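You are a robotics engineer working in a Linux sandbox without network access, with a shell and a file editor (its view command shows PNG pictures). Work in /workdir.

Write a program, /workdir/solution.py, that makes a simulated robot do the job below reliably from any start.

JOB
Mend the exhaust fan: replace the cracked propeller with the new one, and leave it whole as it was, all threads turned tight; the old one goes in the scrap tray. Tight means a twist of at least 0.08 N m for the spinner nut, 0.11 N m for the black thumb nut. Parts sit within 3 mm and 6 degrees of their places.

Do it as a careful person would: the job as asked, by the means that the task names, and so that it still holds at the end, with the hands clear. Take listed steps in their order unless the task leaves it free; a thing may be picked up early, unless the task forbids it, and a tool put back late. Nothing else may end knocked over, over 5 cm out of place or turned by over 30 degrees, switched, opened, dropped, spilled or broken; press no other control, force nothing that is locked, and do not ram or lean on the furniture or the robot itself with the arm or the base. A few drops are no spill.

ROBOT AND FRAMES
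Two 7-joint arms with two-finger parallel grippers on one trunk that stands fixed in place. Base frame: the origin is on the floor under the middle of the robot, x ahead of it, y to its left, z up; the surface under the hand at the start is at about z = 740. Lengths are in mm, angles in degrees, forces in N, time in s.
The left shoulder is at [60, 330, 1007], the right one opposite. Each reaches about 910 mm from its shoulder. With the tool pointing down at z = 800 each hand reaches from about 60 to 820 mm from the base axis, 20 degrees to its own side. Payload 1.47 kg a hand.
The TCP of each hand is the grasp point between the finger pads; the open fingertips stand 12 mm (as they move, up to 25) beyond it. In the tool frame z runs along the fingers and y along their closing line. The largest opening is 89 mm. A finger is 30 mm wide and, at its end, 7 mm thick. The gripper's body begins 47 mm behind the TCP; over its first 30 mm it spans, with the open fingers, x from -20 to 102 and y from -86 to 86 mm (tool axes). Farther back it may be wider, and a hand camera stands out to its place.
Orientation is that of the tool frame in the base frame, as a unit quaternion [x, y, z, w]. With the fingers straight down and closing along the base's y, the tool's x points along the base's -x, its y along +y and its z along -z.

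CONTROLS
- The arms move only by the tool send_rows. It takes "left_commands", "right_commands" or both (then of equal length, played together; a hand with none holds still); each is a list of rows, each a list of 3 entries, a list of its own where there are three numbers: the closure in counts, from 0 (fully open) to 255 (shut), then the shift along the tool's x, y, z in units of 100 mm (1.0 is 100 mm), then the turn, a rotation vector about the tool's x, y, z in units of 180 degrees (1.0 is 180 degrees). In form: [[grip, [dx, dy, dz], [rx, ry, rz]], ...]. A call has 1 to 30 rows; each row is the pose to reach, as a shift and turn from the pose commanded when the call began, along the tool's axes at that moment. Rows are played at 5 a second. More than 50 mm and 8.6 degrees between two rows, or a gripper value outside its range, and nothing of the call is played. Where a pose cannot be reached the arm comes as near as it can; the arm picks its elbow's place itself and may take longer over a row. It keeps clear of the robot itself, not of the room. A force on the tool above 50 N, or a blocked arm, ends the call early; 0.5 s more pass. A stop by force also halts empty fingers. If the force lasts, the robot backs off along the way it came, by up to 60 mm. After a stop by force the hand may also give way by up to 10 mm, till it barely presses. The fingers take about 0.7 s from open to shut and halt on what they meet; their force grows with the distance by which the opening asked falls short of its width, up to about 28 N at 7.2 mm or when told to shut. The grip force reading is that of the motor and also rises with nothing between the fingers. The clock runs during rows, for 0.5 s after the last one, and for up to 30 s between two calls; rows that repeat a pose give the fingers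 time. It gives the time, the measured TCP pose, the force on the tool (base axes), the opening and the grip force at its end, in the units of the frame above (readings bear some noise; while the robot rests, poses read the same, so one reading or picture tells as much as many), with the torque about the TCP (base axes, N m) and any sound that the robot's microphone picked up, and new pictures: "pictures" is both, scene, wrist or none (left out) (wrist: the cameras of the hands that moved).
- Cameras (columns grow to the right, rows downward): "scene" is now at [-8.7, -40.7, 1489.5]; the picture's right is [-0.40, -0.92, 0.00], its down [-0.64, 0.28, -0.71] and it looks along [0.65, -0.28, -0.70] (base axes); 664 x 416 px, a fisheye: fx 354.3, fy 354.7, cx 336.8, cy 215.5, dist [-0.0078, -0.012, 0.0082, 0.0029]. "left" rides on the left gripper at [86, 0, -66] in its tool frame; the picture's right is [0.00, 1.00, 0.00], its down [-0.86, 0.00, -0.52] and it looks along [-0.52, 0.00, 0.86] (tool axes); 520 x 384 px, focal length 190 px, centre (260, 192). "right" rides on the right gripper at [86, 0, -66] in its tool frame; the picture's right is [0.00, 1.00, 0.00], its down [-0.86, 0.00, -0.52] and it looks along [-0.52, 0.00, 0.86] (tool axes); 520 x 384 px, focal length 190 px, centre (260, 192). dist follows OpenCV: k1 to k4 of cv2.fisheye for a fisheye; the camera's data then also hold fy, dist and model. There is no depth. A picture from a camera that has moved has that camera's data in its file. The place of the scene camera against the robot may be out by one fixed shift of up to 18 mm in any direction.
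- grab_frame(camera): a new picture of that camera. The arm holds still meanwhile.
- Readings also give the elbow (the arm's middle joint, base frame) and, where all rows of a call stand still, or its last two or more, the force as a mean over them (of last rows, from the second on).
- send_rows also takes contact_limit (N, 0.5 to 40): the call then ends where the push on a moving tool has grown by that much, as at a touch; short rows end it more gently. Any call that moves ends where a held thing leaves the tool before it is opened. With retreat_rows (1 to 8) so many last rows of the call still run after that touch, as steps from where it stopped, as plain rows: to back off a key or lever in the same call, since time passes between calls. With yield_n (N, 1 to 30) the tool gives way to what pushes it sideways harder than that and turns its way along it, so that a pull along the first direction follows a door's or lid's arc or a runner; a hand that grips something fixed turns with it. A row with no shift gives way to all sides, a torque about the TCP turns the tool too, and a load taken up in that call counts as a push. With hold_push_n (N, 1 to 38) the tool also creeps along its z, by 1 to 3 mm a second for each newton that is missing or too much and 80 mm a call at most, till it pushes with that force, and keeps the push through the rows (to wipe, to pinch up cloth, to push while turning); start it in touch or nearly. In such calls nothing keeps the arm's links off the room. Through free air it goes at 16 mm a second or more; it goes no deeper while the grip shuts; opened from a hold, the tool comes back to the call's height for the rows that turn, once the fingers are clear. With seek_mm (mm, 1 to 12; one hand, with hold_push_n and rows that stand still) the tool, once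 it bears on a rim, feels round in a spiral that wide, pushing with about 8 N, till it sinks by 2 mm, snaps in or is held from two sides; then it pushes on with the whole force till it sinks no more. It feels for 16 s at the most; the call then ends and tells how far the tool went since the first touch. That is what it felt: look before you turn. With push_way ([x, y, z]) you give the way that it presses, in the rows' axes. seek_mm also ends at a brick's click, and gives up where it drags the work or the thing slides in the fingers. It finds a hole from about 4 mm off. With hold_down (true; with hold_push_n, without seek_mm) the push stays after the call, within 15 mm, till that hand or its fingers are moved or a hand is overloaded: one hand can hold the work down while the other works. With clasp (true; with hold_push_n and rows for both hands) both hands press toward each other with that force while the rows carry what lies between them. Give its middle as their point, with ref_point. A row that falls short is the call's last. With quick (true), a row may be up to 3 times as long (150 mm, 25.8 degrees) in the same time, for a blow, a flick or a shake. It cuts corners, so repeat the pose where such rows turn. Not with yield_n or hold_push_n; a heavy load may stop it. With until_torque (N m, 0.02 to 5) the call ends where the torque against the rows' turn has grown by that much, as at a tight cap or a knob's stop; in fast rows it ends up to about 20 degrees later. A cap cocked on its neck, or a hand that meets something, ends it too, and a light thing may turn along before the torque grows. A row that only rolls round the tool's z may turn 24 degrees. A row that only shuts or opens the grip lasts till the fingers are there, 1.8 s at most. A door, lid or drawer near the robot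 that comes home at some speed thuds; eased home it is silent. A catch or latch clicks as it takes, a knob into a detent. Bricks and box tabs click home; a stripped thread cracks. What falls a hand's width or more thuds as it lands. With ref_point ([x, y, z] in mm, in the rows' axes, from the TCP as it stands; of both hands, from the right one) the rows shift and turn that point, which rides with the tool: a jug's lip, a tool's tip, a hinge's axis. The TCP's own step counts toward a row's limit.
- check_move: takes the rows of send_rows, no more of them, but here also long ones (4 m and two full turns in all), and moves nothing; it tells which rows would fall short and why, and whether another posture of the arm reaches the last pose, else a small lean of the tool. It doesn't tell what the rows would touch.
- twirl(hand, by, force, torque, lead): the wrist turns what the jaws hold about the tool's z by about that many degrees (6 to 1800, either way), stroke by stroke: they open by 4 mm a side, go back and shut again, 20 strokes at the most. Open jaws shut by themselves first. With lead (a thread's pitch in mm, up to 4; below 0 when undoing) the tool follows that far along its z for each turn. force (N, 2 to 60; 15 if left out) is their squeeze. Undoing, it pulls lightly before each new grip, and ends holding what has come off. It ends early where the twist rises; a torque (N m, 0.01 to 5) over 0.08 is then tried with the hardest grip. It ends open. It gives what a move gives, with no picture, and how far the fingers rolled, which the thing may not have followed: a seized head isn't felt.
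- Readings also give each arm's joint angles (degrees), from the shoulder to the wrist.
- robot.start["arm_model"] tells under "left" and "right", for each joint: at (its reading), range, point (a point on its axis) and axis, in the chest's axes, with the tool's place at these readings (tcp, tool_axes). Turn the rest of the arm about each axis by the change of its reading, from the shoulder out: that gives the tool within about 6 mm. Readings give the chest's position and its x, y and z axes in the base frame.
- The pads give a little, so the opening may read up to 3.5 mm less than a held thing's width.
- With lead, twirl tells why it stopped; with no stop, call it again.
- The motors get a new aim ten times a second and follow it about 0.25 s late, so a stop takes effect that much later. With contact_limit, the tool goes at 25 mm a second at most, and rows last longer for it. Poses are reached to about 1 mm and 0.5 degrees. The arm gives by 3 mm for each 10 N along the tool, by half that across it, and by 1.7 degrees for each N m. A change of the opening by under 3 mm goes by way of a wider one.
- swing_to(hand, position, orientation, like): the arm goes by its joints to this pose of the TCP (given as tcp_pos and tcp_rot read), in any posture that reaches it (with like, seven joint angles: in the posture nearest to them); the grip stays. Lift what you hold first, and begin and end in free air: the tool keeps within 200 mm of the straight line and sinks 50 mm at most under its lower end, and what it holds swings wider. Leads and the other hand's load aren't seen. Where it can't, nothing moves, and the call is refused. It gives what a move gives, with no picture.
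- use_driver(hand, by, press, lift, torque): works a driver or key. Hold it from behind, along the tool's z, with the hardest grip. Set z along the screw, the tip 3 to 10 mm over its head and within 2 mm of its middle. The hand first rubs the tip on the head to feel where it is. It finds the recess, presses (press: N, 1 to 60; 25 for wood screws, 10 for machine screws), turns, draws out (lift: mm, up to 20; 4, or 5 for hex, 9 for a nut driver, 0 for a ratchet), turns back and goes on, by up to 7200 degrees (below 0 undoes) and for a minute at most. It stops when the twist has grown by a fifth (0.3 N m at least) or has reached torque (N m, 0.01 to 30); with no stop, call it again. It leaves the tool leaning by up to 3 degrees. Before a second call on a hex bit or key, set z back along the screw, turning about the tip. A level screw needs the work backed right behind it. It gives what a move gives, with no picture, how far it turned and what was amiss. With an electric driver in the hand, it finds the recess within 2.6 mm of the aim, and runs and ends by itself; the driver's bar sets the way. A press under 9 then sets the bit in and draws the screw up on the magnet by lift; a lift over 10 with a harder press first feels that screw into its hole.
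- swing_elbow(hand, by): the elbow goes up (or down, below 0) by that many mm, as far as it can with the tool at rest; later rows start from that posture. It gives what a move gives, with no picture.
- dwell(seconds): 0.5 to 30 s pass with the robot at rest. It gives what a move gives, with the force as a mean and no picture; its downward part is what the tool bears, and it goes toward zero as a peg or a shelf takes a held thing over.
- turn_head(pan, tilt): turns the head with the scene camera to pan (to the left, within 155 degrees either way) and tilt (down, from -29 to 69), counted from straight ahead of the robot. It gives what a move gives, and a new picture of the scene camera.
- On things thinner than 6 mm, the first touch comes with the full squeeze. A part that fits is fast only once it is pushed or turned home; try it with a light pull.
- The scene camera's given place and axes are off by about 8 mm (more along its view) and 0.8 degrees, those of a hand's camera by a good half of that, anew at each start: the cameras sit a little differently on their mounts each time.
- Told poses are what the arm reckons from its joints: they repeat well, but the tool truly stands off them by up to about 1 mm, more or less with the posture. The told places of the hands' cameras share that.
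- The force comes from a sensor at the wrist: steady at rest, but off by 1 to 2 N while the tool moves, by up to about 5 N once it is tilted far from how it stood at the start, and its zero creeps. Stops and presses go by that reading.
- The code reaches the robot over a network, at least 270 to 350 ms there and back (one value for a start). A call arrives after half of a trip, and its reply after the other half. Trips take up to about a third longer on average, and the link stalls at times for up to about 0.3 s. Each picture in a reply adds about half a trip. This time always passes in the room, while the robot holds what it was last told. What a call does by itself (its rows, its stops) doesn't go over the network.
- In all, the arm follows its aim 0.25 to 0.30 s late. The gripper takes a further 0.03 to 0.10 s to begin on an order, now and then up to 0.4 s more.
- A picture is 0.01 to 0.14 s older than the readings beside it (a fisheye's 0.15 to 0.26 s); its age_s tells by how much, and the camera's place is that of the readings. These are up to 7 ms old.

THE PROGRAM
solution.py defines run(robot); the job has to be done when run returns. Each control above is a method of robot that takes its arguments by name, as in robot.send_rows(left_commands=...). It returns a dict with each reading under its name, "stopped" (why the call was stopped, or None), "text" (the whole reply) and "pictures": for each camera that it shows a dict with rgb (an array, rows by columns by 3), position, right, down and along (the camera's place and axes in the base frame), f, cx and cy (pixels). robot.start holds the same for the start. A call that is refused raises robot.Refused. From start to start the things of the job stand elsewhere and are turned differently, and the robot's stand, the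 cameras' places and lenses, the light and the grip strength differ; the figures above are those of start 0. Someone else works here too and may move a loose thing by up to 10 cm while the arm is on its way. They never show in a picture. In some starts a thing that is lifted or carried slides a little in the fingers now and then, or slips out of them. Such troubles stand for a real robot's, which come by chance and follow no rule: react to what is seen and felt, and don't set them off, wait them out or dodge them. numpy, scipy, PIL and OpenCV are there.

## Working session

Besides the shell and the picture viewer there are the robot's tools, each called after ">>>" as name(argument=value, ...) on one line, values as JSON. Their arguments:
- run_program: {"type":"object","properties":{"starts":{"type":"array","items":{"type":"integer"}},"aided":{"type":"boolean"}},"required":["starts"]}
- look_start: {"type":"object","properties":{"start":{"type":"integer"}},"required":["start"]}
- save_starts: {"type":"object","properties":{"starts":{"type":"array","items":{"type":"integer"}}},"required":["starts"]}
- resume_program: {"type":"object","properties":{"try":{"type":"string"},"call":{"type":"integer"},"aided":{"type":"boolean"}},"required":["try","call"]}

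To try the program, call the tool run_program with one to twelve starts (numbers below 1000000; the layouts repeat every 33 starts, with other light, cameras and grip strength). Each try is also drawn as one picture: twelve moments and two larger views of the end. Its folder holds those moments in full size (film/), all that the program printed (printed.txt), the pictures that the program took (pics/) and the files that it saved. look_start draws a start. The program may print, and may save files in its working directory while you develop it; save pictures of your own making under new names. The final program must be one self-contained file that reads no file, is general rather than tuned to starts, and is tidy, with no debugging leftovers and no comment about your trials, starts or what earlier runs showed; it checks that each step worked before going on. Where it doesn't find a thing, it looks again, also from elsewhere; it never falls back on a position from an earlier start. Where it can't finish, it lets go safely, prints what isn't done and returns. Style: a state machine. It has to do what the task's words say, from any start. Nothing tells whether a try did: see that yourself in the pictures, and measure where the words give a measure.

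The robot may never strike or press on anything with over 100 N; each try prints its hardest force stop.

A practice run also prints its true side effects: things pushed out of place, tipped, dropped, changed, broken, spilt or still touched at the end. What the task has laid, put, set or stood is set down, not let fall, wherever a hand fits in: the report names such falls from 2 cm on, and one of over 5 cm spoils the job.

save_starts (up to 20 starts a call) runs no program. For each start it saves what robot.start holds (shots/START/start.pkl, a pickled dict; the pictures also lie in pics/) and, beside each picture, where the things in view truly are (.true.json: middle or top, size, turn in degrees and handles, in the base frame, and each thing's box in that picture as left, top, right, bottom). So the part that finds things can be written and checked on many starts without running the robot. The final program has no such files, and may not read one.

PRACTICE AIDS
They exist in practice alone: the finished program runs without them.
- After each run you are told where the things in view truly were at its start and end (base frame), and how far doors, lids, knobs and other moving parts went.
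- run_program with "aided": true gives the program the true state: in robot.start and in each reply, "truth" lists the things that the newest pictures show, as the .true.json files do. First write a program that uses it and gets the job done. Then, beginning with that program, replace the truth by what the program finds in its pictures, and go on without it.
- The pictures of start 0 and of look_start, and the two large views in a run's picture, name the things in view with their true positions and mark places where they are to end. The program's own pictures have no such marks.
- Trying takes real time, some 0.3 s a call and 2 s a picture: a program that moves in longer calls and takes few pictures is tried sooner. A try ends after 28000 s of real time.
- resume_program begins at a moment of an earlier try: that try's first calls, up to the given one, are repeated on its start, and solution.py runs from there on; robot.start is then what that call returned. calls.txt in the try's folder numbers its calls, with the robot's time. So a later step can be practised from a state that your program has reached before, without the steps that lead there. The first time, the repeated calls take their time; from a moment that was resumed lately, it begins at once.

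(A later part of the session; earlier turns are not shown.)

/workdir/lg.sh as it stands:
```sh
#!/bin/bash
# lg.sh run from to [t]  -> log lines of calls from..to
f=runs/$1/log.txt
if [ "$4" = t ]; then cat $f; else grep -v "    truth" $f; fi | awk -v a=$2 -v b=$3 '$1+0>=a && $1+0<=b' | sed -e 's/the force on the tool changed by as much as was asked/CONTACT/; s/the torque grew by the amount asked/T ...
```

```bash
cd /workdir && ./lg.sh 012_start2 186 204 t | grep truth | cut -c1-200; echo; ./lg.sh 012_start0 28 66 | grep -v "turn_back\|free_place" | tail -22; ./lg.sh 012_start0 60 66 t | grep truth
```

```text
 192  630.4     truth new 598 41 780 y-90.0; guard 340 110 755 y-90.0; spin 598 41 801 y14.0; nut 370 325 746 y37.0; nut 339 -110 746 y21.0; old 678 -193 757 y-113.0; tray 674 -192 744 y84.0; fan 598 
 193  632.9     truth new 598 41 780 y-90.0; guard 340 110 755 y-90.0; spin 598 41 801 y14.0; nut 370 325 746 y37.0; nut 339 -110 746 y21.0; old 678 -193 757 y-113.0; tray 674 -192 744 y84.0; fan 598 
 198  645.6     truth new 598 41 780 y-90.0; guard 598 41 849 y-90.0; spin 598 41 801 y14.0; nut 370 325 746 y37.0; nut 339 -110 746 y21.0; old 678 -193 757 y-113.0; tray 674 -192 744 y84.0; fan 598 4
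 203  656.0     truth new 598 41 780 y-90.0; guard 598 40 817 y-90.0; spin 598 41 801 y14.0; nut 370 325 746 y37.0; nut 339 -110 746 y21.0; old 678 -193 757 y-113.0; tray 674 -192 744 y84.0; fan 598 4
 204  660.9     truth new 598 41 780 y-90.0; guard 598 40 817 y-90.0; spin 598 41 801 y14.0; nut 370 325 746 y37.0; nut 339 -110 746 y21.0; old 678 -193 757 y-113.0; tray 674 -192 744 y84.0; fan 598 4

  38  129.9 UNSCREW left thumb nut1 119.00
  39  132.4 GRASP left thumb nut1 <[687.4 54.9 850.0] 37.2 0> [685.7 54.6 804.0]
  40  133.7   grasp l n2 <[685.5 54.6 850.0] 37.0 0> e[-0.1 0.0 0.0] F[-0.1 -0.2 0.0] Tz0.01 w31.5 J1/7=13/-112 
  41  137.4   feel l n14 <[685.7 54.9 805.0] 37.4 0> e[0.1 0.3 -0.5] F[-0.1 -0.1 0.1] Tz0.0 w31.5 J1/7=12/-111 
  42  139.1   set_grip l n3 <[685.6 54.2 806.9] 37.4 0> e[-0.0 -0.4 1.4] F[-2.0 1.4 1.2] Tz0.01 w20.4 J1/7=12/-111 
  43  142.6   tugs l n13 <[685.7 54.8 807.4] 275.5 0> e[0.1 0.2 -1.1] F[1.4 1.4 -2.5] Tz0.02 w20.4 J1/7=36/110 
  45  150.3   tugs l n14 <[685.2 53.2 806.8] 275.7 0> e[-0.5 -1.4 -2.3] F[-2.3 -2.4 -2.4] Tz0.02 w19.9 J1/7=36/111 
  47  157.9   tugs l n14 <[685.0 54.1 807.7] 275.4 0> e[-0.6 -0.5 -1.9] F[0.9 -0.6 -4.1] Tz0.02 w19.9 J1/7=36/111 
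  49  165.5   tugs l n14 <[685.2 52.5 808.3] 275.3 0> e[-0.4 -2.1 -1.8] F[4.4 -4.0 -3.3] Tz-0.01 w19.9 J1/7=36/110 
  51  173.7   tugs l n14 <[684.9 53.7 808.2] 275.2 0> e[-0.8 -0.9 -2.4] F[1.4 -2.2 -3.8] Tz0.01 w19.9 J1/7=36/110 
  53  181.2   tugs l n14 <[685.1 53.9 808.6] 274.9 0> e[-0.5 -0.7 -2.6] F[2.5 -2.1 -3.7] Tz0.01 w19.9 J1/7=36/110 
  55  188.8   tugs l n14 <[685.2 53.6 809.3] 275.3 0> e[-0.5 -1.0 -2.4] F[0.7 -2.6 -4.1] Tz-0.01 w19.9 J1/7=36/110 
  57  196.8   tugs l n14 <[685.4 55.0 810.3] 275.4 0> e[-0.3 0.4 -1.9] F[1.5 -1.1 -3.7] Tz0.02 w20.4 J1/7=36/111 
  59  204.4   tugs l n14 <[685.7 53.1 810.5] 275.5 0> e[0.1 -1.5 -2.3] F[0.4 -3.2 -2.5] Tz-0.01 w20.4 J1/7=36/111 
  61  211.9   tugs l n14 <[685.8 54.3 812.7] 275.2 0> e[0.2 -0.3 -0.4] F[-0.5 -0.1 0.1] Tz0.0 w20.4 J1/7=36/111 
  62  213.7   feel l n4 <[685.8 54.4 822.7] 275.2 0> e[0.2 -0.2 0.2] F[-0.6 -0.3 -0.3] Tz0.01 w20.4 J1/7=36/111 
  62  213.7 SET_DOWN left [363.3 -5.8 740.0] Place.TABLE
  63  218.7   move l n21 <[363.0 -6.0 770.6] 132.1 0> e[-0.3 -0.2 -0.9] F[-0.4 -0.2 0.3] Tz0.01 w0.0 J1/7=44/2 
  63  218.7 TROUBLE set_down Dropped('the thumb nut left the fingers')
  64  220.6 dwell []
  65  220.6 grab_frame ['taken']
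  66  220.6 grab_frame ['taken']
  65  220.6     truth new 419 -167 753 y-67.0; guard 599 140 817 y-90.0; spin 599 140 801 y-90.0; nut 387 420 746 y44.0; nut 361 -8 746 y-2.0; old 599 140 780 y-90.0; tray 703 -138 744 y-84.0; fan 599 140 776 y
  66  220.6     truth new 419 -167 753 y-67.0; guard 599 140 817 y-90.0; spin 599 140 801 y-90.0; nut 387 420 746 y44.0; nut 361 -8 746 y-2.0; old 599 140 780 y-90.0; tray 703 -138 744 y-84.0; fan 599 140 776 y
```

```bash
cd /workdir && ./lg.sh 012_start7 40 90 | grep -v "free_place" | tail -32; ./lg.sh 012_start7 80 90 t | grep truth; ls runs/012_start2/pics | tail -12; tail -5 runs/012_start7/calls.txt | cut -c1-400
```

```text
  57  193.2   tugs l n17 <[734.9 3.2 810.6] 208.1 22> e[-0.8 -0.6 -2.8] F[1.3 -1.5 -3.3] Tz0.03 w20.4 J1/7=44/59 
  58  195.8   turn_back l n8 <[735.0 3.3 810.4] 100.1 22> e[-0.6 -0.5 -0.6] F[0.2 -0.5 0.1] Tz-0.01 w31.6 J1/7=11/-62 
  59  200.2   tugs l n17 <[735.6 3.2 810.8] 208.1 22> e[-0.1 -0.5 -3.0] F[1.6 -2.3 -4.9] Tz0.03 w20.0 J1/7=44/59 
  60  202.8   turn_back l n8 <[736.0 3.9 810.8] 99.9 22> e[0.3 0.2 -0.4] F[0.1 -0.5 0.2] Tz-0.01 w31.2 J1/7=11/-62 
  61  207.3   tugs l n17 <[735.7 3.2 811.1] 208.5 22> e[0.0 -0.6 -2.8] F[0.8 -1.6 -2.0] Tz0.03 w20.4 J1/7=43/59 
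  62  209.9   turn_back l n8 <[735.5 4.0 812.3] 100.4 22> e[-0.2 0.3 0.8] F[0.2 -0.5 0.2] Tz-0.02 w31.6 J1/7=11/-62 
  63  214.4   tugs l n17 <[735.7 3.4 811.3] 208.1 22> e[0.0 -0.4 -2.9] F[1.4 -0.8 -2.7] Tz0.03 w20.4 J1/7=44/59 
  64  217.1   turn_back l n8 <[736.0 3.8 811.1] 100.3 22> e[0.3 0.0 -0.5] F[0.0 -0.6 0.4] Tz0.0 w31.2 J1/7=11/-62 
  65  221.5   tugs l n17 <[735.6 3.2 811.4] 208.3 22> e[-0.1 -0.5 -3.0] F[0.2 -0.7 -4.5] Tz0.01 w20.0 J1/7=44/59 
  66  224.1   turn_back l n8 <[734.9 3.4 811.8] 99.8 22> e[-0.8 -0.4 -0.2] F[0.3 -0.5 0.2] Tz-0.01 w31.2 J1/7=11/-62 
  67  228.5   tugs l n17 <[735.9 3.6 812.2] 208.7 22> e[0.2 -0.1 -2.5] F[1.7 -1.6 -5.0] Tz0.03 w20.4 J1/7=43/60 
  68  231.2   turn_back l n8 <[736.0 4.3 812.3] 100.4 22> e[0.4 0.5 0.1] F[0.3 -0.6 0.4] Tz-0.01 w31.6 J1/7=11/-62 
  69  235.8   tugs l n17 <[735.6 3.6 813.1] 208.4 22> e[-0.0 -0.2 -1.8] F[1.1 0.8 -3.2] Tz0.05 w20.0 J1/7=44/60 
  70  238.4   turn_back l n8 <[735.6 3.3 812.6] 100.3 22> e[-0.1 -0.4 0.1] F[0.0 -0.4 0.0] Tz0.0 w31.2 J1/7=12/-62 
  71  243.0   tugs l n17 <[735.3 3.2 812.6] 208.3 22> e[-0.3 -0.6 -2.6] F[0.4 -1.3 -3.8] Tz0.03 w20.4 J1/7=44/59 
  72  245.7   turn_back l n8 <[735.1 3.9 812.4] 100.2 22> e[-0.5 0.1 -0.3] F[0.3 -0.6 -0.1] Tz-0.02 w31.6 J1/7=11/-62 
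  73  250.3   tugs l n17 <[735.3 2.9 813.0] 208.3 22> e[-0.3 -0.9 -2.3] F[1.0 -1.4 -3.9] Tz0.03 w20.4 J1/7=43/59 
  74  252.9   turn_back l n8 <[735.6 3.9 812.6] 100.3 22> e[-0.1 0.2 -0.3] F[0.1 -0.7 0.0] Tz0.0 w31.6 J1/7=11/-62 
  75  257.6   tugs l n17 <[735.3 2.9 814.1] 208.2 22> e[-0.3 -0.9 -1.5] F[1.3 -2.9 -3.8] Tz0.01 w20.0 J1/7=44/58 
  76  260.2   turn_back l n8 <[735.8 3.7 813.6] 100.3 22> e[0.2 -0.0 0.4] F[0.2 -0.6 0.0] Tz0.0 w31.2 J1/7=11/-62 
  77  264.6   tugs l n17 <[735.8 3.1 812.9] 208.1 22> e[0.1 -0.7 -3.0] F[1.4 -1.8 -5.5] Tz0.03 w20.4 J1/7=44/59 
  78  267.2   turn_back l n8 <[735.7 4.2 813.1] 100.0 22> e[0.1 0.4 -0.3] F[0.3 -0.6 0.1] Tz-0.01 w31.6 J1/7=10/-62 
  79  271.9   tugs l n17 <[736.0 3.2 814.1] 208.5 22> e[0.3 -0.5 -2.1] F[1.0 -0.6 -3.5] Tz0.04 w20.0 J1/7=43/60 
  80  274.5   turn_back l n8 <[734.9 3.2 813.5] 100.4 22> e[-0.7 -0.6 -0.1] F[0.3 -0.7 -0.3] Tz-0.02 w31.2 J1/7=11/-61 
  81  278.9   tugs l n17 <[736.6 3.4 816.5] 208.1 22> e[1.0 -0.4 0.1] F[0.2 -0.6 -0.1] Tz0.02 w20.4 J1/7=44/59 
  82  280.6   feel l n4 <[736.4 3.1 826.6] 208.1 22> e[0.8 -0.7 0.5] F[0.0 -0.6 -0.3] Tz0.03 w20.4 J1/7=44/58 
  82  280.6 SET_DOWN left [444.1 434.2 740.0] Place.TABLE
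  83  283.9   move l n23 <[586.1 225.3 843.6] 201.9 22> e[141.9 -208.9 68.5] F[-0.3 1.5 -1.1] Tz-0.05 w0.0 J1/7=52/49 ['row 13: the held thing left the tool']
  83  283.9 TROUBLE set_down Dropped('the thumb nut left the fingers')
  84  285.6 dwell []
  85  285.6 grab_frame ['taken']
  86  285.6 grab_frame ['taken']
  85  285.6     truth new 426 -34 753 y-83.0; guard 650 88 817 y-90.0; spin 649 89 801 y-90.0; nut 286 45 746 y-19.0; nut 652 126 826 y-83.0; old 649 89 780 y-90.0; tray 728 -170 744 y-77.0; fan 649 89 776 y-90
  86  285.6     truth new 426 -34 753 y-83.0; guard 650 88 817 y-90.0; spin 649 89 801 y-90.0; nut 286 45 746 y-19.0; nut 652 126 826 y-83.0; old 649 89 780 y-90.0; tray 728 -170 744 y-77.0; fan 649 89 776 y-90
245_left.json
245_left.png
247_left.json
247_left.png
248_left.json
248_left.png
249_left.json
249_left.png
251_left.json
251_left.png
252_scene.json
252_scene.png
82 280.6 s send_rows
83 283.9 s send_rows
84 285.6 s dwell
85 285.9 s grab_frame
86 286.4 s grab_frame
```

```bash
cd /workdir && ls runs/012_start7/pics | grep png | tail -4; ls runs/012_start0/pics | grep png | tail -4; ls runs/012_start2/pics | grep png | tail -8; cat mont.py; ./lg.sh 012_start7 0 40 | grep -v "turn_back\|tugs" | cut -c1-170 | tail -28
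```

```text
053_left.png
054_scene.png
113_left.png
114_scene.png
052_left.png
054_scene.png
089_left.png
090_scene.png
239_left.png
244_left.png
245_left.png
247_left.png
248_left.png
249_left.png
251_left.png
252_scene.png
import sys,cv2,numpy as np,glob,os
# usage: mont.py out scale cols rot files...
out,sc,cols,rot=sys.argv[1],float(sys.argv[2]),int(sys.argv[3]),int(sys.argv[4])
ims=[]
for f in sys.argv[5:]:
    crop=None
    if '@' in f:
        f,c=f.split('@'); crop=[int(x) for x in c.split(',')]
    im=cv2.imread(f)
    if crop: im=im[crop[1]:crop[3],crop[0]:crop[2]]
    if rot: im=im[::-1,::-1]
    im=cv2.resize(im,None,fx=sc,fy=sc,interpolation=cv2.INTER_CUBIC if sc>=1 else cv2.INTER_AREA)
    cv2.putText(im,os.path.basename(f)[:-4],(4,16),0,0.55,(0,0,255),2)
    ims.append(im)
H=max(i.shape[0] for i in ims);W=max(i.shape[1] for i in ims)
ims=[np.pad(i,((0,H-i.shape[0]),(0,W-i.shape[1]),(0,0))) for i in ims]
while len(ims)%cols: ims.append(ims[0]*0)
cv2.imwrite(out,np.vstack([np.hstack(ims[i:i+cols]) for i in range(0,len(ims),cols)]))
   6   22.6     spot_tray([550.0 0.0 740.0], 480, 0.30) -> ([721.53 -172.10 744.00] 12.00)
   6   22.6     spot_part(new propeller, [550.0 0.0 740.0], 480) -> [421.00 -33.00 740.00]
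   6   22.6 NUTS_OFF 
   7   27.5   look l n15 <[563.3 176.0 850.4] 163.2 0> e[-0.5 0.4 0.4] F[-0.1 -0.2 0.1] Tz0.0 w31.6 J1/7=12/2 
   7   27.5     find_fan(([650.1 90.0 802.0] 135.19)) -> ([650.51 90.27 802.00] 135.30)
   8   28.9 turn_head 
   8   28.9     free_place(([650.5 90.3 802.0] 135.30), [390.5 160.3 802.0], 130, (([421.0 -33.0 740.0],96),([721.5 -172.1 744.0],134.90)), f) -> [390.51 225.27 740.00]
   8   28.9     free_place(([650.5 90.3 802.0] 135.30), [390.5 160.3 802.0], 22, (([421.0 -33.0 740.0],96),([721.5 -172.1 744.0],134.90),([390.5 225.3 740.0],150)), f) ->
   8   28.9 UNSCREW left thumb nut0 119.00
   9   31.3 GRASP left thumb nut0 <[563.8 175.7 850.0] 44.0 0> [564.1 175.8 804.0]
  10   32.5   grasp l n2 <[564.5 175.4 850.1] 43.6 0> e[0.4 -0.4 0.1] F[0.0 -0.2 0.1] Tz0.01 w31.6 J1/7=-2/-114 
  11   36.1   feel l n14 <[563.7 176.2 805.3] 44.0 0> e[-0.3 0.4 -0.2] F[0.0 -0.1 0.1] Tz0.01 w31.6 J1/7=-2/-112 
  12   38.2   set_grip l n3 <[563.8 176.0 805.5] 44.0 0> e[-0.2 0.2 0.0] F[0.5 -0.2 0.1] Tz0.01 w20.0 J1/7=-2/-112 
  32  111.3   feel l n4 <[564.0 176.2 822.3] 282.1 0> e[-0.0 0.4 -0.2] F[0.0 0.0 0.0] Tz0.0 w20.4 J1/7=31/114 
  32  111.3 SET_DOWN left [285.5 45.3 740.0] Place.TABLE
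  33  116.7   move l n23 <[285.1 45.2 771.6] 128.6 0> e[-0.4 -0.0 0.1] F[0.1 -0.1 0.3] Tz0.0 w20.4 J1/7=43/-0 
  34  120.1   feel l n17 <[286.2 44.8 741.3] 128.0 0> e[0.7 -0.5 5.8] F[0.2 0.0 0.3] Tz0.0 w20.4 J1/7=42/2 ["row 13: CONTACT; the commanded pose now lies on the row's lin
  35  121.8   set_grip l n3 <[286.1 44.8 741.2] 128.0 0> e[-0.1 0.0 -0.1] F[0.1 -0.2 0.4] Tz0.0 w31.6 J1/7=42/1 
  36  123.4   look l n4 <[285.4 45.4 786.1] 128.2 0> e[-0.8 0.6 -0.2] F[0.2 0.0 -0.1] Tz0.0 w31.6 J1/7=42/-1 
  36  123.4     confirm_part(thumb nut, [286.2 44.8 740.0]) -> [285.63 44.15 740.00]
  37  128.6   look l n21 <[737.0 4.8 850.4] 154.1 22> e[0.0 0.1 0.4] F[0.2 -0.2 0.2] Tz0.0 w31.6 J1/7=27/-1 
  37  128.6     find_fan(([650.5 90.3 802.0] 135.30)) -> ([649.14 89.22 802.00] 135.35)
  38  130.0 turn_head 
  38  130.0     free_place(([649.1 89.2 802.0] 135.35), [389.1 159.2 802.0], 130, (([285.6 44.2 740.0],31),([421.0 -33.0 740.0],96),([721.5 -172.1 744.0],134.90)), f) -> 
  38  130.0     free_place(([649.1 89.2 802.0] 135.35), [389.1 159.2 802.0], 22, (([285.6 44.2 740.0],31),([421.0 -33.0 740.0],96),([721.5 -172.1 744.0],134.90),([389.1 2
  38  130.0 UNSCREW left thumb nut1 54.00
  39  132.0 GRASP left thumb nut1 <[736.9 4.7 850.0] 100.2 22> [735.7 3.8 804.0]
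  40  133.3   grasp l n2 <[735.3 3.7 849.5] 100.4 22> e[-0.4 -0.0 -0.5] F[0.2 -0.4 0.2] Tz0.0 w31.6 J1/7=11/-60 
```

View /workdir/runs/012_start7/film.png

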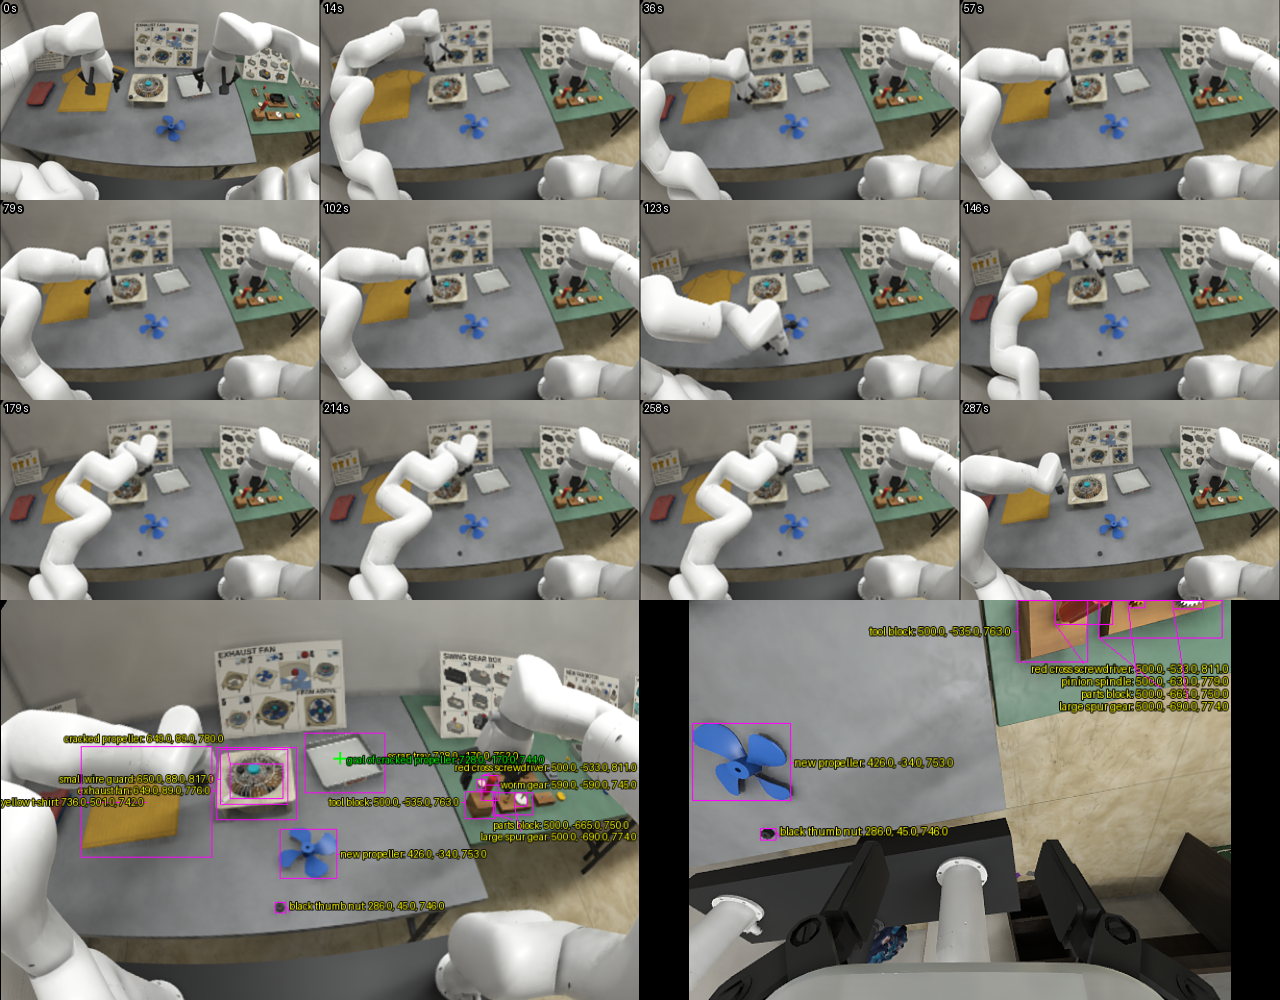

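```bash
cd /workdir && python3 mont.py v/a.png 1 3 0 runs/012_start7/pics/113_left.png runs/012_start0/pics/089_left.png runs/012_start2/pics/245_left.png runs/012_start2/pics/247_left.png runs/012_start2/pics/248_left.png runs/012_start2/pics/249_left.png; grep -n "" runs/012_start2/calls.txt | sed -n 200,210p
```

```text
200:200 650.5 s send_rows
201:201 652.4 s send_rows
202:202 654.2 s send_rows
203:203 656.0 s send_rows
204:204 660.9 s send_rows
205:205 663.8 s send_rows
206:206 666.9 s send_rows
207:207 670.0 s send_rows
208:208 672.0 s dwell
209:209 672.4 s grab_frame
210:210 673.0 s grab_frame
```

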